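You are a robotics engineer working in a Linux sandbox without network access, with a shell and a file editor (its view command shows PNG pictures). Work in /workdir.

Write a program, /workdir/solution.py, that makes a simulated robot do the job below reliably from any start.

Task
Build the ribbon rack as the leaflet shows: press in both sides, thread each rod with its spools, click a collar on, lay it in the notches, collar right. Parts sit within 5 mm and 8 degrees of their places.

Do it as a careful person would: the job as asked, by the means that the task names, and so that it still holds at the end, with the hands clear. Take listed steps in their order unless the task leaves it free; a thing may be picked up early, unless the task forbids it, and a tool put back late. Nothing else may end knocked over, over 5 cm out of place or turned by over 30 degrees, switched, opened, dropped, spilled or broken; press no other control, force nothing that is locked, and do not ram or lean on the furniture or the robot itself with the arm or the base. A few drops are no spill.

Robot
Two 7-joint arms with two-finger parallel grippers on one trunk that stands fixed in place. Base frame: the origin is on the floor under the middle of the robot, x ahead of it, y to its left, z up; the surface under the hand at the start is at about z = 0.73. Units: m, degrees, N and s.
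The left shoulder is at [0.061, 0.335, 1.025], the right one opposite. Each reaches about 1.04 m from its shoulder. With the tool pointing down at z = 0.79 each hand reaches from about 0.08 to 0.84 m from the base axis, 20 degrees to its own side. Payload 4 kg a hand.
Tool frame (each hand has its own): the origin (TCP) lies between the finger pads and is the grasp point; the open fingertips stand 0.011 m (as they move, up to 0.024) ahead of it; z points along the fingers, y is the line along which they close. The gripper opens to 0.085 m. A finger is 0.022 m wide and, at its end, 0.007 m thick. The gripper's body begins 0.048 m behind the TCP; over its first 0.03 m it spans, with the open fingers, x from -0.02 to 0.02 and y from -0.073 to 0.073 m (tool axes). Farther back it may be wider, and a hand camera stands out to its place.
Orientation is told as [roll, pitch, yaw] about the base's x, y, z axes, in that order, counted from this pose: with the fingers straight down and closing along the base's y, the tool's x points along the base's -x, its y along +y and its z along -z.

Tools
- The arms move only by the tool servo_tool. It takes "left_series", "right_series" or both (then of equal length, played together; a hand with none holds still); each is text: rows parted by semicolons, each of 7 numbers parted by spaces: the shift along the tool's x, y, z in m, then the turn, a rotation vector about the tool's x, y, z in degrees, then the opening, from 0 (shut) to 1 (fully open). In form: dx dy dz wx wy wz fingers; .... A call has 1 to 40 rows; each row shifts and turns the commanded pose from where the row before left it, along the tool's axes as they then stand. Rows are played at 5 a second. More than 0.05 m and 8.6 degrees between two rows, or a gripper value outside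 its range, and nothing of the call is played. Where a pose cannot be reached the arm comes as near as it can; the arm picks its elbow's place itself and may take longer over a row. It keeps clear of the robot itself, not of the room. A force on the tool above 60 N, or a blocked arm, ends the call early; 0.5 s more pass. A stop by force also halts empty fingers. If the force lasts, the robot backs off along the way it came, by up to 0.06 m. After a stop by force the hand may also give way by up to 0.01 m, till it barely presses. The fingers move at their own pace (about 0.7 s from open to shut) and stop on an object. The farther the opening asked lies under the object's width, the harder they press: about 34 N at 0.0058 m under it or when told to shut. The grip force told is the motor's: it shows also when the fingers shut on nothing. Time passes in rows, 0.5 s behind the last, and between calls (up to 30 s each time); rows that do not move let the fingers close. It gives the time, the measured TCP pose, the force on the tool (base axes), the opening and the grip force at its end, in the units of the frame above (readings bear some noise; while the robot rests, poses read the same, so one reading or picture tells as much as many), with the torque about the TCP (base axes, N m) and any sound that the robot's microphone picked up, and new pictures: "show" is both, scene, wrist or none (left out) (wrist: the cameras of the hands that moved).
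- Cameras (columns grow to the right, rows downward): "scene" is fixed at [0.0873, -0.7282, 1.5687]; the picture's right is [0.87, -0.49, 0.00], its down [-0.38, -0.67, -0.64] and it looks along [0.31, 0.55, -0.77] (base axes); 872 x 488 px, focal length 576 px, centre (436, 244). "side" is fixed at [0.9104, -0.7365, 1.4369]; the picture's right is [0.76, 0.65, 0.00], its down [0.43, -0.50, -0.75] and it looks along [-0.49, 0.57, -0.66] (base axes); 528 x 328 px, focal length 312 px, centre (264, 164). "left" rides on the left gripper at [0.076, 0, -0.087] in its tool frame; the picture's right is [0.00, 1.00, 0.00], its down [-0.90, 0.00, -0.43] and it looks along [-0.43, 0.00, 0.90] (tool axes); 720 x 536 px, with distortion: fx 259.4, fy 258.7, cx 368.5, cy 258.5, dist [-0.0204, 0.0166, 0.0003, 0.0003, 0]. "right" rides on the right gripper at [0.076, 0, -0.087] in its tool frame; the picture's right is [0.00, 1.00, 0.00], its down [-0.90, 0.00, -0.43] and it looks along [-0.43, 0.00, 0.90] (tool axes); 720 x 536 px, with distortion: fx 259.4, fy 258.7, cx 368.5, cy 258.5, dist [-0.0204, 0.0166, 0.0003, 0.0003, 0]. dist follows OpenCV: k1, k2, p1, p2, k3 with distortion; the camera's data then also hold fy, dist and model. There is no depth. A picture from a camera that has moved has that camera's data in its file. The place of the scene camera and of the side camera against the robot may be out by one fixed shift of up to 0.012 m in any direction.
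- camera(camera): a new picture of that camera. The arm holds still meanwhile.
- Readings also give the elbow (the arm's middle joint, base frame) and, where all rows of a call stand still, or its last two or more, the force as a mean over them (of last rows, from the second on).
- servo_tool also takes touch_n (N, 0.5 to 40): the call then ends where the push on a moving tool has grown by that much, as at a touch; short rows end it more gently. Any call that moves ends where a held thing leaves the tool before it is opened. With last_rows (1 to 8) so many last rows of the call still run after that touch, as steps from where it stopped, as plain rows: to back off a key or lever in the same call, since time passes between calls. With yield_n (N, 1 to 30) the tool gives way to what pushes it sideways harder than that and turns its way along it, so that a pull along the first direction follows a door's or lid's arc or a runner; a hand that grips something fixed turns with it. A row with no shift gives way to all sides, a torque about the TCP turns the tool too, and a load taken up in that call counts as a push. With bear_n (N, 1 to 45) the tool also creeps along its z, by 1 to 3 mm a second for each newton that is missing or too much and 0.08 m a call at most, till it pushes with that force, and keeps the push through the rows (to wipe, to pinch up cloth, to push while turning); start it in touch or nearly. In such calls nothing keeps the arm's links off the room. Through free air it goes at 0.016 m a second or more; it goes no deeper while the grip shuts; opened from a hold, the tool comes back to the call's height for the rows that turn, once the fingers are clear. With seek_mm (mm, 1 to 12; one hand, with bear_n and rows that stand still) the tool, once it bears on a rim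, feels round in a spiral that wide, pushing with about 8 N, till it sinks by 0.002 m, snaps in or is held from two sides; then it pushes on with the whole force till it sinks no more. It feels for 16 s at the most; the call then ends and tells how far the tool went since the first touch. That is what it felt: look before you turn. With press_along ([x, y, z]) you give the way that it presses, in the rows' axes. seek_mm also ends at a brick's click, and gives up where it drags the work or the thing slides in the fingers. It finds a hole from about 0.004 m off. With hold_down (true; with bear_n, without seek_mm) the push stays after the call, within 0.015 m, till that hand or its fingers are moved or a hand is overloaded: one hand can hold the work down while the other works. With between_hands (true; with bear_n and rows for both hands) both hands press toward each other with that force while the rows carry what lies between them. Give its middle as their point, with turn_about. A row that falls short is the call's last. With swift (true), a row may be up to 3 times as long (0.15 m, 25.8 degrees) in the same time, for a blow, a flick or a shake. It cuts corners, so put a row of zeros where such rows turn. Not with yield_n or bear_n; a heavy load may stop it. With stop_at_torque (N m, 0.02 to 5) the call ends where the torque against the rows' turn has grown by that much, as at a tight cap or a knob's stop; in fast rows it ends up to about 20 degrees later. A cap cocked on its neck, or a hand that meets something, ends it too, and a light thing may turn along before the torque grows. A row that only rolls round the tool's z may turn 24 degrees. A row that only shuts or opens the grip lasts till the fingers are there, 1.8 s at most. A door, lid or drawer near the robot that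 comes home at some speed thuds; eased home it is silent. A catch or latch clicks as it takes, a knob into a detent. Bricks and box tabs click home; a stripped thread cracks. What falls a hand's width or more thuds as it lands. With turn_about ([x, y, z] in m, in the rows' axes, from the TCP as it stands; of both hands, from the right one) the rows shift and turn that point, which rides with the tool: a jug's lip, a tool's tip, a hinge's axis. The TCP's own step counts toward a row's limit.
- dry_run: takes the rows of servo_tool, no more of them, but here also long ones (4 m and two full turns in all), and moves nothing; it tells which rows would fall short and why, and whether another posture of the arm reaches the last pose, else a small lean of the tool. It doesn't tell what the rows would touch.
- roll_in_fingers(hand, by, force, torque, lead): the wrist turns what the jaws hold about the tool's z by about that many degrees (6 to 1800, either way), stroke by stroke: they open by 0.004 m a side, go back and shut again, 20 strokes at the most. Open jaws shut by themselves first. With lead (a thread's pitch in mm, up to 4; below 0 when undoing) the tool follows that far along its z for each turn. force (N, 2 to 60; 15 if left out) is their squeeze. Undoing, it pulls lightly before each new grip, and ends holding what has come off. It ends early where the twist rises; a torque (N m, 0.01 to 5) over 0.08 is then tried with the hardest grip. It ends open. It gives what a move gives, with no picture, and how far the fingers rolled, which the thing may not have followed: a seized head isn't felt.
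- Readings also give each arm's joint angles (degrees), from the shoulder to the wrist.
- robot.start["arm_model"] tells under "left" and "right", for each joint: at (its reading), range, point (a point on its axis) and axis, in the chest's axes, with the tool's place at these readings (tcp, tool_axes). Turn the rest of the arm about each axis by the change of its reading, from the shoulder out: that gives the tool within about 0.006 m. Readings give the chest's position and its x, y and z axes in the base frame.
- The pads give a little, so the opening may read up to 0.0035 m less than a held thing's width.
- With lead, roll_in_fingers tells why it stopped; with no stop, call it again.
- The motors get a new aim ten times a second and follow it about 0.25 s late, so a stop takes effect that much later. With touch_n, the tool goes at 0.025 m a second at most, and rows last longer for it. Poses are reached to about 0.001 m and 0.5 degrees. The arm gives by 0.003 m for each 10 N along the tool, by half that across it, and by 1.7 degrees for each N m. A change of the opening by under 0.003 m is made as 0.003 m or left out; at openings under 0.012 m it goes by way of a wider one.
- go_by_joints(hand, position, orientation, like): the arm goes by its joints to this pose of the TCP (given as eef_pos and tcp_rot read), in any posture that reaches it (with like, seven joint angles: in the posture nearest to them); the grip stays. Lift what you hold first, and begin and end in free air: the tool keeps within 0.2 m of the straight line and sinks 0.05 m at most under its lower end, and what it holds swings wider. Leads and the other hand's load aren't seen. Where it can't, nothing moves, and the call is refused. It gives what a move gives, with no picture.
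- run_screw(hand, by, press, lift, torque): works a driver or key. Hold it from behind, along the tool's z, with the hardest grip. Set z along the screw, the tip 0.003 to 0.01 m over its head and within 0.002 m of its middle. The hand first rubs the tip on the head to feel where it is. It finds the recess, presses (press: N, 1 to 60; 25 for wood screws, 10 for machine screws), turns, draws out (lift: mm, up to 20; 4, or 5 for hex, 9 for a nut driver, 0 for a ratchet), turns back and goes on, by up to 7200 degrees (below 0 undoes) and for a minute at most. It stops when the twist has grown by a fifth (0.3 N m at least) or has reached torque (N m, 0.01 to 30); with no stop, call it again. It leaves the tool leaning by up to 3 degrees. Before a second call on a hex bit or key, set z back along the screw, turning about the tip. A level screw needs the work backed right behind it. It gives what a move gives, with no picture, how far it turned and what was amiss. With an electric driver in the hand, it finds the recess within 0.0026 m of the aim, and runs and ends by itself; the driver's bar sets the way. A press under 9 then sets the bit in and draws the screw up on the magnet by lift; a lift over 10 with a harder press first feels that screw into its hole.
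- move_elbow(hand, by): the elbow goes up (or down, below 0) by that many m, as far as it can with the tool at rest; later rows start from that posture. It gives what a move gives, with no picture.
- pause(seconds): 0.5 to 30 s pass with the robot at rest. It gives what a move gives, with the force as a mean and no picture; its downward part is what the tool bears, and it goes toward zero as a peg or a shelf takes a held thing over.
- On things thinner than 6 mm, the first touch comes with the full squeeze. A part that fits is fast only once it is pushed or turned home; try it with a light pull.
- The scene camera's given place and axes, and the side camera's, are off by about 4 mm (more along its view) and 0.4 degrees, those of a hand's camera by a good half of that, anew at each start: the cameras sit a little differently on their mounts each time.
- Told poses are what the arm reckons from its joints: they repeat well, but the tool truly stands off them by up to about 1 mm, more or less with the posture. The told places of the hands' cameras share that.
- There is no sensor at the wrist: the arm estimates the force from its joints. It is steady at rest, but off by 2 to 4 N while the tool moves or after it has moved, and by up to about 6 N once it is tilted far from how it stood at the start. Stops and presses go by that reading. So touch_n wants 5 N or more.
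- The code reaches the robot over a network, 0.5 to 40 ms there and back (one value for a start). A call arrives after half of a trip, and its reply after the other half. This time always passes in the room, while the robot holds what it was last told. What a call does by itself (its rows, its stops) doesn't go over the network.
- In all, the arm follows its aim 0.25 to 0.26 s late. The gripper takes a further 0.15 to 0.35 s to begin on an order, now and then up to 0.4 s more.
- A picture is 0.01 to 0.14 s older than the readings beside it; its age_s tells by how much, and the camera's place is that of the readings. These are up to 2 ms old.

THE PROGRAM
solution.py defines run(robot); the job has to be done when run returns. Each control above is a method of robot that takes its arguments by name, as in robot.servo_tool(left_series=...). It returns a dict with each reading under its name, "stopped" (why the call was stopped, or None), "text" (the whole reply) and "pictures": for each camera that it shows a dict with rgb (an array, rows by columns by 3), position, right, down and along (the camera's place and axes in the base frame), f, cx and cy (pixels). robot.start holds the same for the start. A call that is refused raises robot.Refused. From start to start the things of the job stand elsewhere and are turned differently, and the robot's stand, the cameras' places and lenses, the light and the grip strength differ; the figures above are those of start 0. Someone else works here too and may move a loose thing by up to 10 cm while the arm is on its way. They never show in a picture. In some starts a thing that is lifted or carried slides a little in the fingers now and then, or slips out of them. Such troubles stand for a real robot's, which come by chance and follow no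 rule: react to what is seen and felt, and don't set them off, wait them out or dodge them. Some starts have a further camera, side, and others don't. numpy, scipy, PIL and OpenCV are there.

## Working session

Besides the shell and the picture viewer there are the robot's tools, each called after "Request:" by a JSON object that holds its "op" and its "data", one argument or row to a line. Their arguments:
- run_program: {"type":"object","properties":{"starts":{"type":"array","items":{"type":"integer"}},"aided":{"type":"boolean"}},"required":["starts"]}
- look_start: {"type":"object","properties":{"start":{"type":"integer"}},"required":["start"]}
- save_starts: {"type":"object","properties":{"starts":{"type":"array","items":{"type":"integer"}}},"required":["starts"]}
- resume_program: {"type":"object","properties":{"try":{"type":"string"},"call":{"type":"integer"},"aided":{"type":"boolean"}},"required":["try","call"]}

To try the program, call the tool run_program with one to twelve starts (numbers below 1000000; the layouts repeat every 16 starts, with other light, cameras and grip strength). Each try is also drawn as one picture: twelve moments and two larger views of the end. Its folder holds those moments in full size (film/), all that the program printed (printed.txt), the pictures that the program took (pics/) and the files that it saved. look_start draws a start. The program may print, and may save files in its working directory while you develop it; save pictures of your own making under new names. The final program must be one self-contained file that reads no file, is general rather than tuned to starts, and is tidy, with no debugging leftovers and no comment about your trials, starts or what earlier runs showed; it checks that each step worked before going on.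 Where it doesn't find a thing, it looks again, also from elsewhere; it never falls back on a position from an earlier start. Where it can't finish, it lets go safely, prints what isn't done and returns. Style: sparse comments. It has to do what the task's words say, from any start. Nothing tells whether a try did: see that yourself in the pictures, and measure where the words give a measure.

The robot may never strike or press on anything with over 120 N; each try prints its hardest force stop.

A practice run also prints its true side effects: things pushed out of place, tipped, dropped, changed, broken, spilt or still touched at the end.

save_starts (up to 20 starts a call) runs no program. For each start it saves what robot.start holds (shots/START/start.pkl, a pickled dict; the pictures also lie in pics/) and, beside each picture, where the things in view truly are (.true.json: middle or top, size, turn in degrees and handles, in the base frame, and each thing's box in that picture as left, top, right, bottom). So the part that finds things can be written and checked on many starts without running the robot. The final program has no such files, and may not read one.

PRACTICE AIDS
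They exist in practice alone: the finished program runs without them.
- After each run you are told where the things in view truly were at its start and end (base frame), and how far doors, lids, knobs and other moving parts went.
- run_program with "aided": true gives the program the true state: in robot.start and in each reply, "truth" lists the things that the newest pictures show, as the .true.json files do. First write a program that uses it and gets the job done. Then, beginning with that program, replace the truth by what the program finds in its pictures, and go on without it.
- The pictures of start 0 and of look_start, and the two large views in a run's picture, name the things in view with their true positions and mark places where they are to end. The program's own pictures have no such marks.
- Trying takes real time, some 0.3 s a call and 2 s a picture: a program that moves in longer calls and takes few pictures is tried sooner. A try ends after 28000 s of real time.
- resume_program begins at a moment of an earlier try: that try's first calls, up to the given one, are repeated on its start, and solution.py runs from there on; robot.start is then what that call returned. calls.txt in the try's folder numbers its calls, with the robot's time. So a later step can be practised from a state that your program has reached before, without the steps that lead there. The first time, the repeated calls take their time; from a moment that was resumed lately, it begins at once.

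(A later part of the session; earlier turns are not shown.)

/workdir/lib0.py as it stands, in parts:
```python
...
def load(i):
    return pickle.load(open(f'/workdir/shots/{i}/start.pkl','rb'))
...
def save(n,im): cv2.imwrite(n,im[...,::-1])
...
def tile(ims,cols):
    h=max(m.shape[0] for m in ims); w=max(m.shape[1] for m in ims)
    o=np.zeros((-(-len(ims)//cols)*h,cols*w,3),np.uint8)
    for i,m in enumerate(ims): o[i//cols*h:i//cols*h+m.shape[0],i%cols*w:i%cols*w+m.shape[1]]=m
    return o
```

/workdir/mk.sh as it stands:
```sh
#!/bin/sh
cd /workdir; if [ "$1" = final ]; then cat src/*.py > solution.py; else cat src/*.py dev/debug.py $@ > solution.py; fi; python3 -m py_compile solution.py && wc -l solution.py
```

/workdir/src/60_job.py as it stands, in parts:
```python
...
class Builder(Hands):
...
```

```bash
cd /workdir && cat dev/debug.py dev/off.py dev/resume.py; cat /tmp/c.py /tmp/i.py; ls runs shots
```

```text
# ---- development logging
import pickle, time, traceback, copy
np.set_printoptions(precision=1, suppress=True, linewidth=200)
_LOG = open("log.txt", "w")
_B = [None]
_N = [0]
def _now():
    return max(a.reading["time_s"] for a in _B[0].arms.values()) if _B[0] else 0
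def LOG(*a):
    print("%6.1f" % _now(), *a, file=_LOG, flush=True)
def _kit(p):
    return (_B[0].scene.kit.local(p) * 1e3) if _B[0].scene.kit else p * 1e3
def _att(t):
    back = -t.axis
    return "az%d tilt%d cam%+.1f" % (np.degrees(np.arctan2(back[1], back[0])) % 360, angle(back, UP), t.R[2, 0])
def _wrap(cls, name):
    def deco(f):
        old = getattr(cls, name)
        setattr(cls, name, lambda self, *a, **k: f(old, self, *a, **k))
    return deco
@_wrap(Hands, "__init__")
def _(old, self, robot):
    old(self, robot); _B[0] = self
    pickle.dump({k: (v if k != "pictures" else {n: {a: b for a, b in p.items() if a != "rgb"} for n, p in v.items()}) for k, v in robot.start.items()}, open("start.pkl", "wb"))
@_wrap(Hands, "shoot")
def _(old, self, arm):
    p = self.robot.camera(camera=arm.name)["pictures"][arm.name]
    s = Shot(p, arm); s.n = _N[0]; _N[0] += 1; arm.bias += arm.pose.twist_to(s.tool)
    pickle.dump(dict(hand=arm.name, pic=p, read={k: v for k, v in arm.reading.items() if k not in ("pictures", "truth")},
                     state=pickle.dumps(_plain((self.scene, arm.held, arm.hold, arm.mount, arm.width)))), open("s%03d.pkl" % s.n, "wb"))
    LOG("  shot", s.n, arm.name, "bias", arm.bias[:3] * 1e3, "j", arm.joints.round())
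    return s
def _plain(x, memo=None):
    memo = {} if memo is None else memo
    if isinstance(x, (list, tuple)): return [_plain(v, memo) for v in x]
    if isinstance(x, dict): return {k: _plain(v, memo) for k, v in x.items()}
    if isinstance(x, (Part, Pose, Scene)):
        if id(x) not in memo:
            memo[id(x)] = d = {"__class__": type(x).__name__}
            d.update({k: _plain(v, memo) for k, v in vars(x).items()})
        return memo[id(x)]
    return x
@_wrap(Arm, "note")
def _(old, self, r):
    out = old(self, r)
    h = [t for t in r["text"].splitlines() if t.startswith("heard")]
    if out or h or _VERBOSE[0]: LOG("    ", self.name, _kit(self.pose.p), "F", self.force, "gap %.1f" % (self.gap * 1e3), out or "", *h)
    return out
_VERBOSE = [0]
_REV = [0]
@_wrap(Scene, "review")
def _(old, self, shots):
    k = len(_ADJ); known = [p for p in self.movable if p.pose]; old(self, shots); LOG("  review", *_ADJ[k:], "lost", *[p for p in known if not p.pose])
@_wrap(Arm, "swing_to")
def _(old, self, t):
    LOG("  SWING", self.name, self.joints.round(), self.postures([t])[0].round()); r = old(self, t)
    if r: LOG("  swing:", r[:400])
    return r
@_wrap(Arm, "reaches")
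def _(old, self, path):
    robot = self.robot
    class P:
        def dry_run(_, **k):
            r = robot.dry_run(**k)
            if "would fall short" in r["text"]: LOG("  dry:", r["text"][:600].replace("\n", " | "), "of", len(list(k.values())[0].split(";")))
            return r
    self.robot = P()
    try: return old(self, path)
    finally: self.robot = robot
@_wrap(Scene, "fit")
def _(old, self, part, shots, *a, **k):
    p0 = part.centre; r = old(self, part, shots, *a, **k)
    if len(shots) < 2 or _REV[0]: LOG("  fit", part, _ADJ[-1], "moved", (part.centre - p0) * 1e3, "tilt %.1f" % angle(part.pose.axis, UP))
    return r
@_wrap(Hands, "measure")
def _(old, self, arm, target):
    h0 = arm.hold
    try: return old(self, arm, target)
    finally:
        if arm.held:
            c = h0.local(PADS.p); d = h0.twist_to(arm.hold)
            LOG("  measure", _att(arm.pose), "hold", (arm.hold @ c - PADS.p) * 1e3, np.degrees(d[3:]), "gap %.1f" % (arm.gap * 1e3), "supports", *_ADJ[-7:])
_ADJ = []
_adjust = adjust
def adjust(*a, **k):
    r = _adjust(*a, **k); _ADJ.append("%d/%d" % (r[0][0] * 100, r[1][0])); return r
@_wrap(Hands, "take")
def _(old, self, p):
    if p.arm: LOG("  TAKE", p.part, _kit(p.part.centre), "%.2f" % p.cost, p.arm.name, _att(p.tool), "in part", p.part.pose.local(p.tool.p) * 1e3, "open %d" % (p.opening * 1e3))
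    return old(self, p)
@_wrap(Scene, "search")
def _(old, self, shots):
    before = self.missing; old(self, shots)
    if len(before) < 10: LOG("  search", *["%s %s" % (p, p.pose and (_kit(p.centre), p.pose.axis.round(2))) for p in before])
    else: LOG("  search missing", *self.missing, "| rods", *[(_kit(p.pose.p), _kit(p.tip)) for p in self.rods if p.pose])
for _name in ("lower", "press"):
    @_wrap(Hands, _name)
    def _(old, self, arm, *a, _name=_name, **k):
        _VERBOSE[0] = 1
        try: r = old(self, arm, *a, **k)
        finally: _VERBOSE[0] = 0
        LOG("  " + _name, r); return r
for _name in [n for n, f in vars(Builder).items() if callable(f) and n not in ("__init__", "step", "left_to_do", "work")] + ["put_away"]:
    @_wrap(Builder, _name)
    def _(old, self, *a, _name=_name, **k):
        LOG(_name.upper(), *[x if not isinstance(x, list) else len(x) for x in a])
        try: return old(self, *a, **k)
        except (Trouble, self.robot.Refused) as e: LOG("TROUBLE", _name, e); _TR.append("%d:%s" % (_now(), e)); raise
_TR = []
_run = run
def run(robot):
    try: _run(robot)
    except Exception: LOG(traceback.format_exc()); print(traceback.format_exc()[-400:])
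    print("OK" if _B[0].checked else "FAIL", _TR)
    LOG("END", [str(p) for p in _B[0].scene.missing], "cpu %.0f" % time.process_time())
import sys,glob,time,pickle; sys.path.insert(0,'/workdir')
from lib0 import tile,save
for _f in sorted(glob.glob('/workdir/src/*.py')): exec(compile(open(_f).read(),_f,'exec'))
np.set_printoptions(precision=2,suppress=True,linewidth=170)
SURV=sorted(glob.glob('/workdir/runs/00[89]_start*/survey.pkl'),key=lambda f:int(f.split('start')[1].split('/')[0])%16)
def survey(i):
    D=pickle.load(open(SURV[i],'rb'))
    class R: start=dict(D['start'],pictures={})
    from lib0 import load
    n=int(SURV[i].split('start')[1].split('/')[0]); R.start['pictures']=load(n)['pictures']
    A={h:Arm(R,h) for h in('left','right')}; S=[]
    for s in D['shots']:
        A[s['hand']].reading=s['read']; S.append(Shot(s['pic'],A[s['hand']]))
    b=np.array([t for t in D['truth'] if 'side' in t['name']][0]['centre'])+[-.004,.125,0]; b[2]=.757
    return A,S,D['truth'],b
def draw(shot,parts,scenery=None,k=2,crop=None):
    im=cv2.resize(np.clip(shot.image,0,255).astype(np.uint8),None,fx=k,fy=k,interpolation=cv2.INTER_CUBIC)
    for p in parts:
        P,uv,n=shot.trace(p,[s for q in (scenery or parts) if q is not p for s in q.solids])
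        for u in uv: cv2.circle(im,tuple(np.round((u+.5)*k-.5).astype(int)),0 if k<2 else 1,(0,255,255),-1)
    if crop is not None:
        c,r=crop; u=((shot.project(np.array(c))+.5)*k).astype(int); im=cv2.copyMakeBorder(im,2000,2000,2000,2000,0); u=np.clip(u,-1000,2500)+2000
        im=im[u[1]-r:u[1]+r,u[0]-r:u[0]+r]
    return im
def _rebuild(x, memo):
    if isinstance(x, list): return [_rebuild(v, memo) for v in x]
    if isinstance(x, dict) and "__class__" in x:
        if id(x) not in memo:
            memo[id(x)] = o = object.__new__(globals()[x["__class__"]])
            o.__dict__.update({k: _rebuild(v, memo) for k, v in x.items() if k != "__class__"})
        return memo[id(x)]
    if isinstance(x, dict): return {k: _rebuild(v, memo) for k, v in x.items()}
    return x
_ARMS = {}
def shot_of(run, n):
    """(shot, scene) as they were when picture n of that run was taken"""
    run = sorted(glob.glob('/workdir/runs/%s' % run))[-1]
    if run not in _ARMS:
        st = pickle.load(open(run + '/start.pkl', 'rb'))
        class R: start = st
        _ARMS[run] = {h: Arm(R, h) for h in ('left', 'right')}
    s = pickle.load(open(run + '/s%03d.pkl' % n, 'rb')); a = _ARMS[run][s['hand']]; a.reading = s['read']
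    W, a.held, a.hold, a.mount, a.width = _rebuild(pickle.loads(s['state']), {})
    shot = Shot(s['pic'], a); a.bias = np.zeros(6); a.bias = a.pose.twist_to(shot.tool)
    return shot, W
def show(run, ns, name='v/x.png', k=2, r=None, cols=2, raw=False, gain=1.0):
    ims = []
    for n in ns:
        s, W = shot_of(run, n); s.image = s.image * gain
        if s.arm.held: s.arm.held.pose = s.tool @ s.arm.hold
        crop = (s.tool.advanced(0.02).p, r) if r else None
        if raw: ims.append(draw(s, [], k=k, crop=crop))
        ims.append(draw(s, W.parts, k=k, crop=crop))
    save('/workdir/' + name, tile(ims, cols))
"""usage: resume.py RUN N  -> builds solution.py that goes on from picture N of that run"""
import sys, pickle, base64, subprocess, os
run, n = sys.argv[1], int(sys.argv[2]); d = '/workdir/runs/' + run
shots = [pickle.load(open(d + '/s%03d.pkl' % i, 'rb')) for i in range(n + 1)]
last = {s['hand']: s['state'] for s in shots}
st = pickle.load(open(d + '/start.pkl', 'rb'))
blob = base64.b64encode(pickle.dumps((last, shots[-1]['hand'], st))).decode()
cams = [l for l in open(d + '/calls.txt') if 'camera' in l]
open('/workdir/dev/_res.py', 'w').write('''
import base64
def _rebuild(x, memo):
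    if isinstance(x, list): return [_rebuild(v, memo) for v in x]
    if isinstance(x, dict) and "__class__" in x:
        if id(x) not in memo:
            memo[id(x)] = o = object.__new__(globals()[x["__class__"]])
            o.__dict__.update({k: _rebuild(v, memo) for k, v in x.items() if k != "__class__"})
        return memo[id(x)]
    if isinstance(x, dict): return {k: _rebuild(v, memo) for k, v in x.items()}
    return x
_init0 = Builder.__init__
def _init(self, robot):
    last, hand, st = pickle.loads(base64.b64decode("%s"))
    now = robot.start; robot.start = st; _init0(self, robot); robot.start = now
    r = robot.pause(seconds=0.5)
    for h, a in self.arms.items():
        W, held, hold, a.mount, width = _rebuild(pickle.loads(last[h]), {}); a.reading = r; a.opening = a.gap
        if h == hand:
            self.scene, self.active = W, a
            if held: a.held, a.hold, a.width, a.origin, a.opening = held, hold, width, held.pose, (width - 8 * MM if isinstance(held, Spool) else 0)
Builder.__init__ = _init
''' % blob)
subprocess.run(['/workdir/mk.sh', 'dev/_res.py'] + sys.argv[3:]); print('call', cams[n - len(shots) + (len(shots))].split()[0])
exec(open('/workdir/dev/off.py').read())
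import os
def prep(i):
    f='/tmp/W%d.pkl'%i
    A,S,T,b=survey(i)
    if os.path.exists(f):
        W,m=pickle.load(open(f,'rb'))
        for a,x in zip(A.values(),m): a.mount=x
        return A,S,T,W
    for a in A.values(): calibrate_on_pads(a,[s for s in S if s.arm is a])
    W=Scene(); W.anchor(S[:1]); W.calibrate(S,list(A.values())); W.lay_out()
    W.rings+=[Spool(c) for c in list(HUES)*2]; W.search(S); W.calibrate(S,list(A.values()))
    pickle.dump((W,[a.mount for a in A.values()]),open(f,'wb')); return A,S,T,W
if __name__=='__main__':
  I=list(map(int,sys.argv[1:]))
  for i in I: prep(i)
  for VIVID in (0,1.5,3,5):
    by={};E={}
    for i in I:
        A,S,T,W=prep(i); rng=np.random.default_rng(0)
        adjust([Guess(p,2,2) for p in W.parts],S,W.parts)
        for p in W.parts:
            k=type(p).__name__; p0=p.pose
            by.setdefault(k,[]).append(adjust([Guess(p,1e-3,1e-3)],S,W.parts,reaches=(1.5,))[0][0])
            if k in('Rod','Collar'):
              for s in S:
                pts,uv,n=s.trace(p,W.solids(p))
                if len(pts)>20: o,w=s.nearest_edges(uv,n,3); E.setdefault(k,[]).extend(o[w>.2])
    print(VIVID,{k:'%.2f/%.2f'%(min(v),np.mean(v)) for k,v in by.items()},{k:'%.2f'%np.median(np.abs(v)) for k,v in E.items()})
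exec(open('/workdir/dev/off.py').read())
run='012_start0'
S=[shot_of(run,n)[0] for n in range(10)]
for n in (14,17): s,W=shot_of(run,n)
for r in W.rods: r.pose=None
foot,tip=W.kit@mm(74,136,2),W.kit@mm(-5,136,124)
_f=fit_silhouette; _s=Scene.settle_rod
def settle(self,rod,poses,shots):
    r=_s(self,rod,poses,shots); print('   settle',W.kit.local(poses[0].p)*1e3,W.kit.local(poses[0]@mm(0,0,145))*1e3,'->',r and (W.kit.local(r.p)*1e3)); return r
Scene.settle_rod=settle
woods=[W.wood(s) for s in S]; cloud=W.wood_cloud(S,woods); print(len(cloud))
for e in stretches(cloud,16): print((W.kit.local(np.array(e))*1e3).round().ravel())
wooden=[solid for part in W.blocks+W.sides for solid in part.solids]
maps=[np.dstack([cv2.GaussianBlur(w,(0,0),1.5),s.beside(wooden)]) for s,w in zip(S,woods)]
print(fit_silhouette(np.array([foot,tip]),S,maps))
W.search_rods(S)
r=Rod(Pose(foot,swing(UP,tip-foot))); W.rods.append(r); print(W.fit(r,S,3*MM),W.overlaps(r),W.kit.local(r.pose.p)*1e3,W.kit.local(r.tip)*1e3)
save('v/x.png',tile([np.uint8(np.dstack([w*255]*3))[::2,::2] for w in woods],4))
runs:
002_start4
003_start4
004_start4
005_start4
006_start4
008_start0
008_start1
008_start2
008_start3
008_start5
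008_start6
008_start7
008_start8
009_start10
009_start12
009_start14
009_start15
009_start20
009_start27
009_start29
009_start9
010_start20
010_start4
011_start4
012_start0
012_start1
012_start20
012_start4
012_start5
012_start7
013_start4

shots:
0
1
10
11
12
13
14
15
16
17
18
19
2
20
21
22
23
24
25
26
27
28
29
3
30
31
4
5
6
7
8
9
```

```bash
cd /workdir && grep -v "^ *[0-9.]*      " runs/012_start20/log.txt | grep -n "" | sed -n '1,400p' | grep -v "shot" | tail -120 | cut -c1-220
```

```text
61: 198.2   measure az139 tilt38 cam+0.6 hold [ 0.5  0.2 -0.7] [0.  0.7 0. ] gap 49.6 supports 86/71 86/71 67/76 88/71 42/87 43/88 74/48
62: 206.6   lower None
64: 210.0   fit rod 89/47 moved [-0.5 -0.4 -0.2] tilt 0.0
65: 210.0 THREAD rod
66: 210.0   TAKE blue spool [  83.5 -250.4   10.7] 0.32 right az249 tilt38 cam+0.6 in part [-1.3 -3.5 11.7] open 66
68: 215.2   fit blue spool 98/79 moved [ 0.  -0.6  0.1] tilt 0.0
70: 227.5   fit rod 64/56 moved [ 0.4 -0.2 -0. ] tilt 0.0
71: 227.5   measure az260 tilt37 cam+0.6 hold [ 0.3  0.3 -0. ] [0.  0.4 0. ] gap 49.6 supports 88/70 88/70 75/74 91/70 44/84 45/87 64/56
72: 234.7   lower None
74: 237.9   fit rod 91/47 moved [-0.1 -0.1 -0.2] tilt 0.0
75: 237.9 THREAD rod
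76: 237.9   TAKE collar [ -1.  200.    5.8] 0.60 right az154 tilt14 cam+0.3 in part [-3.6  1.3 20.5] open 46
78: 243.5   fit collar 66/81 moved [ 1.2 -0.5 -0.1] tilt 0.0
80: 253.9   fit rod 83/63 moved [-0.4  0.2 -0.1] tilt 0.0
81: 253.9   measure az149 tilt15 cam+0.3 hold [-1.9  0.1  2.3] [-0.  -2.5 -0. ] gap 30.0 supports 91/60 91/60 80/66 79/59 81/60 68/40 83/63
83: 255.3   fit rod 88/61 moved [ 0.1  0.1 -0.1] tilt 0.0
84: 255.3   measure az150 tilt17 cam+0.3 hold [ 0.2  0.  -0.2] [-0.  -0.3 -0. ] gap 30.0 supports 88/61 88/61 77/66 81/58 77/59 75/41 88/61
85: 261.7   lower None
87: 264.7   fit rod 75/240 moved [0.2 0.2 0.2] tilt 0.0
88: 264.7 CLICK_COLLAR rod
89: 279.8   press True
90: 281.3 LAY rod
91: 281.3   TAKE rod [-105.2  134.4   75.9] 0.00 right az290 tilt59 cam-0.9 in part [ 3.6 -9.8 76. ] open 66
93: 285.8   fit rod 63/283 moved [0.6 0.9 0.4] tilt 0.0
95: 301.4   fit base 80/102 moved [ 0.5  0.1 -0.1] tilt 0.1
96: 301.4   measure az269 tilt29 cam+0.5 hold [ 0.7  0.1 -1.4] [-0.   1.1  0.1] gap 49.9 supports 67/182 67/182 36/168 34/193 26/160 25/224 80/102
97: 307.1   lower None
99: 310.3   fit rod 73/292 moved [0.1 0.7 0.6] tilt 91.2
100: 310.3 THREAD rod
101: 310.3   TAKE blue spool [-106.   270.1   11.2] 0.16 right az159 tilt37 cam+0.6 in part [-2.9  1.1 10.9] open 66
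103: 316.3   fit blue spool 98/79 moved [ 1.1 -0.3  0.1] tilt 0.0
105: 327.1   fit rod 54/43 moved [ 0.4 -0.1  0. ] tilt 0.0
106: 327.1   measure az160 tilt37 cam+0.6 hold [0.1 0.1 0.4] [ 0.   0.4 -0. ] gap 49.6 supports 88/70 88/70 66/70 89/70 43/82 45/87 54/43
107: 337.1   lower None
109: 341.1   fit rod 87/47 moved [ 0.   0.5 -0. ] tilt 0.0
110: 341.1 THREAD rod
111: 341.1   TAKE white spool [112.2 274.9  11. ] 0.32 right az199 tilt38 cam+0.6 in part [-3.5 -1.3 11.7] open 66
113: 343.9   fit white spool 98/79 moved [ 1.  -1.1  0.2] tilt 0.0
115: 355.0   fit rod 73/48 moved [-0.1 -0.3  0. ] tilt 0.0
116: 355.0   measure az180 tilt38 cam+0.6 hold [0.7 0.2 0.2] [ 0.   0.7 -0. ] gap 49.6 supports 89/70 89/70 88/70 90/70 49/85 41/87 73/48
117: 364.2   lower None
119: 368.0   fit rod 93/47 moved [-0.2 -0.1  0.2] tilt 0.0
120: 368.0 THREAD rod
121: 368.0   TAKE pink spool [-141.4 -262.8   11.5] 0.54 left az149 tilt38 cam+0.6 in part [-2.7  1.5 10.9] open 66
123: 378.1   fit pink spool 96/79 moved [-0.8  1.2  0. ] tilt 0.0
125: 390.7   fit rod 71/49 moved [-0.4  1.7  0. ] tilt 0.0
126: 390.7   measure az120 tilt38 cam+0.6 hold [-0.1 -0.2  0.3] [-0.   1.4 -0. ] gap 49.9 supports 83/70 83/70 66/77 81/70 45/83 43/88 71/49
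127: 398.9   lower None
129: 402.5   fit rod 86/47 moved [-0.4 -0.3  0.2] tilt 0.0
130: 402.5 THREAD rod
131: 402.5   TAKE red spool [ -32.7 -335.2   10.7] 0.32 left az109 tilt38 cam+0.6 in part [-1.3  3.5 11.7] open 66
133: 406.6   fit red spool 97/79 moved [-0.6  1.   0.1] tilt 0.0
135: 419.3   fit rod 65/54 moved [ 0.2 -0.3  0. ] tilt 0.0
136: 419.3   measure az109 tilt37 cam+0.6 hold [ 0.7 -0.2  0.3] [-0.   1.6  0. ] gap 49.6 supports 81/70 81/70 70/74 83/70 42/85 38/87 65/54
137: 426.5   lower None
139: 429.7   fit rod 90/47 moved [ 0.   0.2 -0.4] tilt 0.0
140: 429.7 THREAD rod
141: 429.7   TAKE collar [-90.9 200.2   6.1] 0.48 left az74 tilt15 cam+0.3 in part [ 0.6  3.6 19.5] open 46
143: 434.0   fit collar 68/79 moved [ 0.6  0.8 -0.2] tilt 0.0
145: 444.4   fit rod 91/63 moved [ 0.2 -0.3 -0.2] tilt 0.0
146: 444.4   measure az70 tilt14 cam+0.3 hold [-1.9 -0.2  2.4] [ 0.  -2.8  0. ] gap 30.0 supports 92/59 92/59 79/65 82/59 78/60 68/40 91/63
148: 445.8   fit rod 89/63 moved [-0.2  0.1 -0.1] tilt 0.0
149: 445.8   measure az69 tilt17 cam+0.3 hold [-0.1 -0.1  0.3] [ 0. -0.  0.] gap 30.0 supports 90/59 90/59 78/64 79/59 85/59 76/41 89/63
150: 452.2   lower None
152: 455.2   fit rod 68/243 moved [0.3 0.1 0. ] tilt 0.0
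153: 455.2 CLICK_COLLAR rod
154: 467.0   press True
155: 468.5 LAY rod
156: 468.5   TAKE rod [ -6.  135.8  75.5] 1.31 left az120 tilt70 cam-0.9 in part [-5.6  9.8 74.1] open 66
157: 470.6   SWING left [ -0.  51. -71.  57.  48.  97.  57.] [   2.   27.    0.  121. -103.   58.  -34.]
159: 480.7   fit rod 62/271 moved [-1.4 -1.3  1.7] tilt 0.0
160: 491.0   SWING left [   4.   28.   -1.  122. -104.   59.  -31.] [-64.  46.   0.  83.  78.  75. 150.]
161: 491.0 TROUBLE lay the left arm was stopped
162: 491.0 LAY rod
163: 491.0 TROUBLE lay there is no way to put the rod in its place
164: 491.0 PUT_AWAY <<run_path>.Arm object at 0x7f731dbeaf90>
166: 493.1   measure az120 tilt69 cam-0.9 hold [ 1.  -0.2  1.4] [-0.   0.8  0.1] gap 49.6 supports 62/271 66/190 66/190 37/189 24/239 17/165 23/230
167: 498.8   lower None
169: 502.1   fit rod 62/233 moved [ 0.3 -0.   0.2] tilt 0.0
170: 502.1 LOOK_AGAIN
178: 533.1   SWING right [166. -27.  92. 106. -61.  60. -43.] [  12.   42.    0.   53.   36.   85. -112.]
180: 542.6   review 66/1440 70/1439 62/583 56/1210 79/397 89/585 80/566 87/487 81/275 lost
181: 542.6   search
182: 542.6 LAY rod
183: 542.6   TAKE rod [ -6.  135.   76.3] 1.73 left az67 tilt70 cam+0.9 in part [ 3.9 10.6 74.1] open 66
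185: 553.0   fit rod 65/188 moved [-0.4  0.2 -0.4] tilt 0.1
186: 562.9   SWING left [  5.  58.  -5.  64. -57.  98. 128.] [-62.  47.   0.  80.  70.  70. -21.]
187: 562.9 TROUBLE lay the left arm was stopped
188: 562.9 PUT_AWAY <<run_path>.Arm object at 0x7f731dbeaf90>
190: 564.8   measure az67 tilt70 cam+0.9 hold [-3.9 -0.3  1.4] [-0.   0.5 -0.1] gap 49.6 supports 65/188 49/249 49/247 24/249 35/235 14/220 18/75
191: 646.1 LOOK_AGAIN
200: 674.1   review 63/1749 61/666 57/1492 81/422 90/579 78/360 82/469 84/146 lost
201: 674.1   search rod None
202: 674.1 TROUBLE look_again not found: rod
203: 674.1 LOOK_AGAIN
212: 719.4   review 58/2318 51/681 57/1752 66/399 77/595 63/507 67/436 70/361 lost rod
213: 719.4   search rod None rod (array([ 94. , 135. ,  76.5]), array([0., 0., 1.]))
214: 719.4 TROUBLE look_again not found: rod
215: 719.4 LOOK_AGAIN
224: 764.4   review 60/2286 59/738 58/1528 68/430 78/591 70/423 75/300 69/300 lost
225: 764.4   search rod None
226: 764.4 TROUBLE look_again not found: rod
227: 764.4 LOOK_AGAIN
236: 817.6   review 61/2003 56/700 53/1559 75/413 84/594 75/435 80/497 65/298 lost
237: 817.6   search rod None
238: 817.6 TROUBLE look_again not found: rod
239: 817.6 LOOK_AGAIN
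248: 869.3   review 58/1840 54/677 54/1379 66/402 75/593 63/472 70/399 74/298 lost
249: 869.3   search rod None
250: 869.3 TROUBLE look_again not found: rod
251: 869.3 LOOK_AGAIN
260: 914.4   review 56/1920 54/664 52/1558 71/425 78/584 74/334 78/400 75/252 lost
261: 914.4   search rod None
262: 914.4 TROUBLE look_again not found: rod
263: 914.4 LOOK_AGAIN
272: 955.1   review 59/1782 54/699 49/1244 73/421 77/592 74/440 73/171 75/298 lost rod
273: 955.1   search rod None rod None
274: 955.1 TROUBLE look_again not found: rod, rod
275: 955.1 WITHDRAW
276: 987.8 END ['rod', 'rod'] cpu 166
```

```bash
cd /workdir && cat runs/013_start4/log.txt | cut -c1-260 | head -60; ls runs/013_start4 | head -30; cat lib0.py | head -50
```

```text
 475.5 LAY rod
 475.5   TAKE rod [ -5.5 135.4  75.8] 1.30 left az120 tilt69 cam-0.9 in part [-5.6  9.8 74.1] open 66
 478.0   shot 0 left bias [ 1.3 -0.2 -0. ] j [  19.   54.  -22.  123. -114.   51.    2.]
 478.0   fit rod 65/273 moved [ 1.2 -2.   1.1] tilt 0.1
 486.6   dry: left hand would fall short: row 9, 10, 11, 12, 13, 14, 15, 16, 17, 18, 19, 20 (row 9: joint 6 at its end (1 is at the shoulder); short by 0.008 m and 17.0 degrees; another posture of the arm reaches the last pose) of 20
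 488.6   SWING left [  23.   36.  -28.  122. -106.   46.  -20.] [-62.  45.   0.  81.  69.  70. 160.]
 488.6   swing: it found no way there; nothing moved
 488.6 TROUBLE lay the left arm was stopped
 488.6 LAY rod
 494.5 TROUBLE lay the left arm fell short
calls.txt
film
film.png
log.txt
pics
printed.txt
s000.pkl
solution.py
start.pkl
import numpy as np, pickle, json, cv2
def load(i):
    return pickle.load(open(f'/workdir/shots/{i}/start.pkl','rb'))
def truth(i):
    return json.load(open(f'/workdir/shots/{i}/pics/000_scene.true.json'))['things']
def proj(c,P):
    P=np.asarray(P,float)-np.asarray(c['position'])
    x=P@np.asarray(c['right']); y=P@np.asarray(c['down']); z=P@np.asarray(c['along'])
    x=x/z;y=y/z
    if 'dist' in c:
        k1,k2,p1,p2,k3=c['dist']; r=x*x+y*y; g=1+k1*r+k2*r*r+k3*r**3
        x,y=x*g+2*p1*x*y+p2*(r+2*x*x), y*g+p1*(r+2*y*y)+2*p2*x*y
    return np.stack([c['cx']+c['f']*x,c['cy']+c.get('fy',c['f'])*y],-1)
def ortho(c,x0,x1,y0,y1,z,res):
    xs=np.arange(x1,x0,-res); ys=np.arange(y1,y0,-res)
    X,Y=np.meshgrid(xs,ys,indexing='ij')
    uv=proj(c,np.stack([X,Y,np.full_like(X,z)],-1)).astype(np.float32)
    return cv2.remap(c['rgb'],uv[...,0],uv[...,1],cv2.INTER_CUBIC)
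def save(n,im): cv2.imwrite(n,im[...,::-1])
import glob
def pk(run):
    fs=sorted(glob.glob(f'/workdir/runs/{run}*/p[0-9]*.pkl')); return [pickle.load(open(f,'rb')) for f in fs]
def plane(c,o,u,v,ur,vr,res,grid=.01,gain=1):
    us=np.arange(ur[0],ur[1],res); vs=np.arange(vr[1],vr[0],-res)
    U,V=np.meshgrid(us,vs)
    P=np.array(o)+U[...,None]*np.array(u)+V[...,None]*np.array(v)
    uv=proj(c,P).astype(np.float32)
    im=cv2.remap(c['rgb'],uv[...,0],uv[...,1],cv2.INTER_CUBIC)
    im=np.clip(im*float(gain),0,255).astype(np.uint8)
    if grid:
        ov=im.copy()
        for g in np.arange(np.ceil(ur[0]/grid),ur[1]/grid):
            x=int(round((g*grid-ur[0])/res)); cv2.line(ov,(x,0),(x,im.shape[0]),(0,255,255),1)
        for g in np.arange(np.ceil(vr[0]/grid),vr[1]/grid):
            y=int(round((vr[1]-g*grid)/res)); cv2.line(ov,(0,y),(im.shape[1],y),(0,255,255),1)
        im=cv2.addWeighted(im,.75,ov,.25,0)
        for g in np.arange(np.ceil(ur[0]/grid),ur[1]/grid):
            x=int(round((g*grid-ur[0])/res)); cv2.putText(im,'%d'%round(g*grid*1e3),(x+1,10),0,.35,(255,255,0),1)
        for g in np.arange(np.ceil(vr[0]/grid),vr[1]/grid):
            y=int(round((vr[1]-g*grid)/res)); cv2.putText(im,'%d'%round(g*grid*1e3),(1,y-1),0,.35,(255,255,0),1)
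    return im
def tile(ims,cols):
    h=max(m.shape[0] for m in ims); w=max(m.shape[1] for m in ims)
    o=np.zeros((-(-len(ims)//cols)*h,cols*w,3),np.uint8)
    for i,m in enumerate(ims): o[i//cols*h:i//cols*h+m.shape[0],i%cols*w:i%cols*w+m.shape[1]]=m
    return o
```

```bash
cd /workdir && export OMP_NUM_THREADS=1 OPENBLAS_NUM_THREADS=1; cat > /tmp/stop.py <<'E'
_lay = Builder.lay
def _l(self, rod):
    _lay(self, rod); raise SystemError("done")
Builder.lay = _l
E
python3 dev/resume.py 012_start4 51 /tmp/stop.py
```

```text
1899 solution.py
call 306
```

Request:
{"op": "resume_program", "data": {
  "try": "012_start4",
  "call": 306
}}

```text
start 4: the program ran to its end; ended at 510 s after 22 calls; force stops 0; side effects: none; picture: runs/014_start4/film.png
truly, at the start (base frame, m): spool rod middle [0.469, 0.085, 0.815], turned -90.0 degrees; red ribbon spool middle [0.543, -0.385, 0.75], turned 146.0 degrees; gold ribbon spool middle [0.564, 0.305, 0.75], turned -90.0 degrees; green ribbon spool middle [0.617, -0.46, 0.75], turned 85.0 degrees; white ribbon spool middle [0.687, 0.225, 0.75], turned 83.0 degrees; spool rod middle [0.569, 0.085, 0.815], turned -90.0 degrees; blue ribbon spool middle [0.469, 0.22, 0.75], turned -90.0 degrees; white ribbon spool middle [0.454, -0.467, 0.75], turned 38.0 degrees; pink ribbon spool middle [0.481, 0.371, 0.75], turned 67.0 degrees; red ribbon spool middle [0.695, 0.388, 0.75], turned -35.0 degrees; spool rod middle [0.669, 0.085, 0.815], turned -90.0 degrees; green ribbon spool middle [0.564, 0.22, 0.75], turned -90.0 degrees; pink ribbon spool middle [0.434, -0.313, 0.75], turned 121.0 degrees; gold ribbon spool middle [0.716, -0.416, 0.75], turned 141.0 degrees; blue ribbon spool middle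 [0.659, -0.3, 0.75], turned -90.0 degrees; stepped rack side middle [0.579, -0.175, 0.787], turned -90.0 degrees
truly, at the end (base frame, m): spool rod middle [0.642, -0.051, 0.829], turned 180.0 degrees; red ribbon spool middle [0.58, -0.083, 0.812], turned 180.0 degrees; gold ribbon spool middle [0.564, 0.305, 0.75], turned -90.0 degrees; green ribbon spool middle [0.642, -0.015, 0.828], turned 0.0 degrees; white ribbon spool middle [0.581, -0.039, 0.812], turned 180.0 degrees; spool rod middle [0.58, -0.051, 0.813], turned 0.0 degrees; blue ribbon spool middle [0.581, -0.016, 0.812], turned 0.0 degrees; white ribbon spool middle [0.454, -0.467, 0.75], turned 38.0 degrees; pink ribbon spool middle [0.642, -0.038, 0.828], turned 0.0 degrees; red ribbon spool middle [0.695, 0.388, 0.75], turned -35.0 degrees; spool rod middle [0.669, 0.085, 0.815], turned -90.0 degrees; green ribbon spool middle [0.564, 0.22, 0.75], turned -90.0 degrees; pink ribbon spool middle [0.58, -0.061, 0.812], turned 180.0 degrees; gold ribbon spool middle [0.642, -0.06, 0.828], turned 0.0 degrees; blue ribbon spool middle [0.642, -0.082, 0.828], turned 180.0 degrees; stepped rack side middle [0.58, 0.012, 0.795], turned -90.0 degrees
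     ~~~~^^^^^^^
  File "solution.py", line 1753, in run
    reason = builder.work()
  File "solution.py", line 1726, in work
    self.step()
    ~~~~~~~~~^^
  File "solution.py", line 1716, in step
    return self.lay(rod)
           ~~~~~~~~^^^^^
  File "solution.py", line 1898, in _l
    _lay(self, rod); raise SystemError("done")
                     ^^^^^^^^^^^^^^^^^^^^^^^^^
SystemError: done

FAIL []
```

```bash
cd /workdir && cat runs/014_start4/log.txt | cut -c1-260 | head -30
```

```text
 475.5 LAY rod
 475.5   TAKE rod [ -5.5 135.4  75.8] 1.30 left az120 tilt69 cam-0.9 in part [-5.6  9.8 74.1] open 66
 478.2   shot 0 left bias [ 1.3 -0.2 -0. ] j [  19.   53.  -22.  123. -114.   51.    2.]
 478.2   fit rod 53/260 moved [ 2.1 -1.3  1.2] tilt 0.1
 486.6   dry: left hand would fall short: row 8, 9, 10, 11, 12, 13, 14, 15, 16, 17 (row 8: joint 6 at its end (1 is at the shoulder); short by 0.009 m and 21.0 degrees; another posture of the arm reaches the last pose) of 19
 499.4   shot 1 left bias [ 1.3 -0.2 -0.3] j [-49.  66. -27.  85. 100.  90. 131.]
 499.4   fit base 69/90 moved [ 0.9 -1.4  0.1] tilt 0.0
 499.4   measure az200 tilt70 cam+0.1 hold [ 1.8 -0.  -1.8] [ 0.1  2.  -0.3] gap 49.9 supports 49/199 49/199 37/213 28/238 24/149 23/235 69/90
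 500.9   shot 2 left bias [ 1.2 -0.5 -0.2] j [-48.  66. -27.  87. 102.  89. 130.]
 500.9   fit base 67/97 moved [ 0.5 -0.  -0.3] tilt 0.0
 500.9   measure az198 tilt71 cam+0.1 hold [0.1 0.  0. ] [ 0.1  0.4 -0.3] gap 49.9 supports 51/202 51/202 42/182 27/239 26/169 22/246 67/97
 502.9      left [ -2.2  -3.  100. ] F [ 0.2  3.4 -0.5] gap 49.9 
 505.0      left [-4.  -4.1 89.2] F [-1.4  4.3  1.2] gap 49.9 
 506.7      left [-3.6 -4.1 78.3] F [-2.5  5.2  1.7] gap 49.9 
 506.7   lower None
 509.7   shot 3 left bias [ 1.1 -0.5 -0.4] j [-52.  68. -28.  91. 101.  93. 124.]
 509.7   fit rod 67/287 moved [-1.  -1.1 -0. ] tilt 90.4
 509.7 Traceback (most recent call last):
  File "solution.py", line 1870, in run
    try: _run(robot)
         ~~~~^^^^^^^
  File "solution.py", line 1753, in run
    reason = builder.work()
  File "solution.py", line 1726, in work
    self.step()
    ~~~~~~~~~^^
  File "solution.py", line 1716, in step
    return self.lay(rod)
           ~~~~~~~~^^^^^
  File "solution.py", line 1898, in _l
```

View /workdir/start0/pics/000_scene.png

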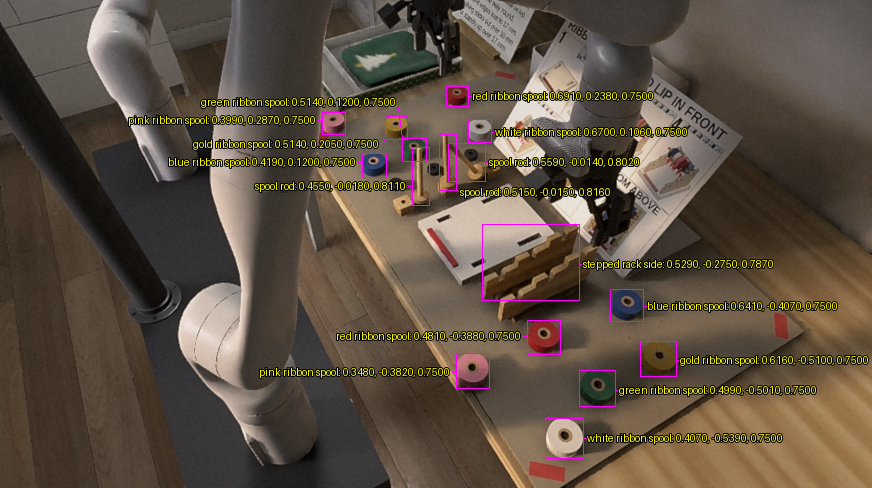

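```bash
cd /workdir && python3 - <<'E'
from lib0 import *
ims=[load(i)['pictures']['scene']['rgb'][90:440,230:760] for i in range(16)]
for i,m in enumerate(ims):
    ims[i]=m=np.ascontiguousarray(m); cv2.putText(m,str(i),(5,25),0,.9,(255,255,0),2)
save('v/x.png',tile(ims,4))
E
```

```text
(no output)
```

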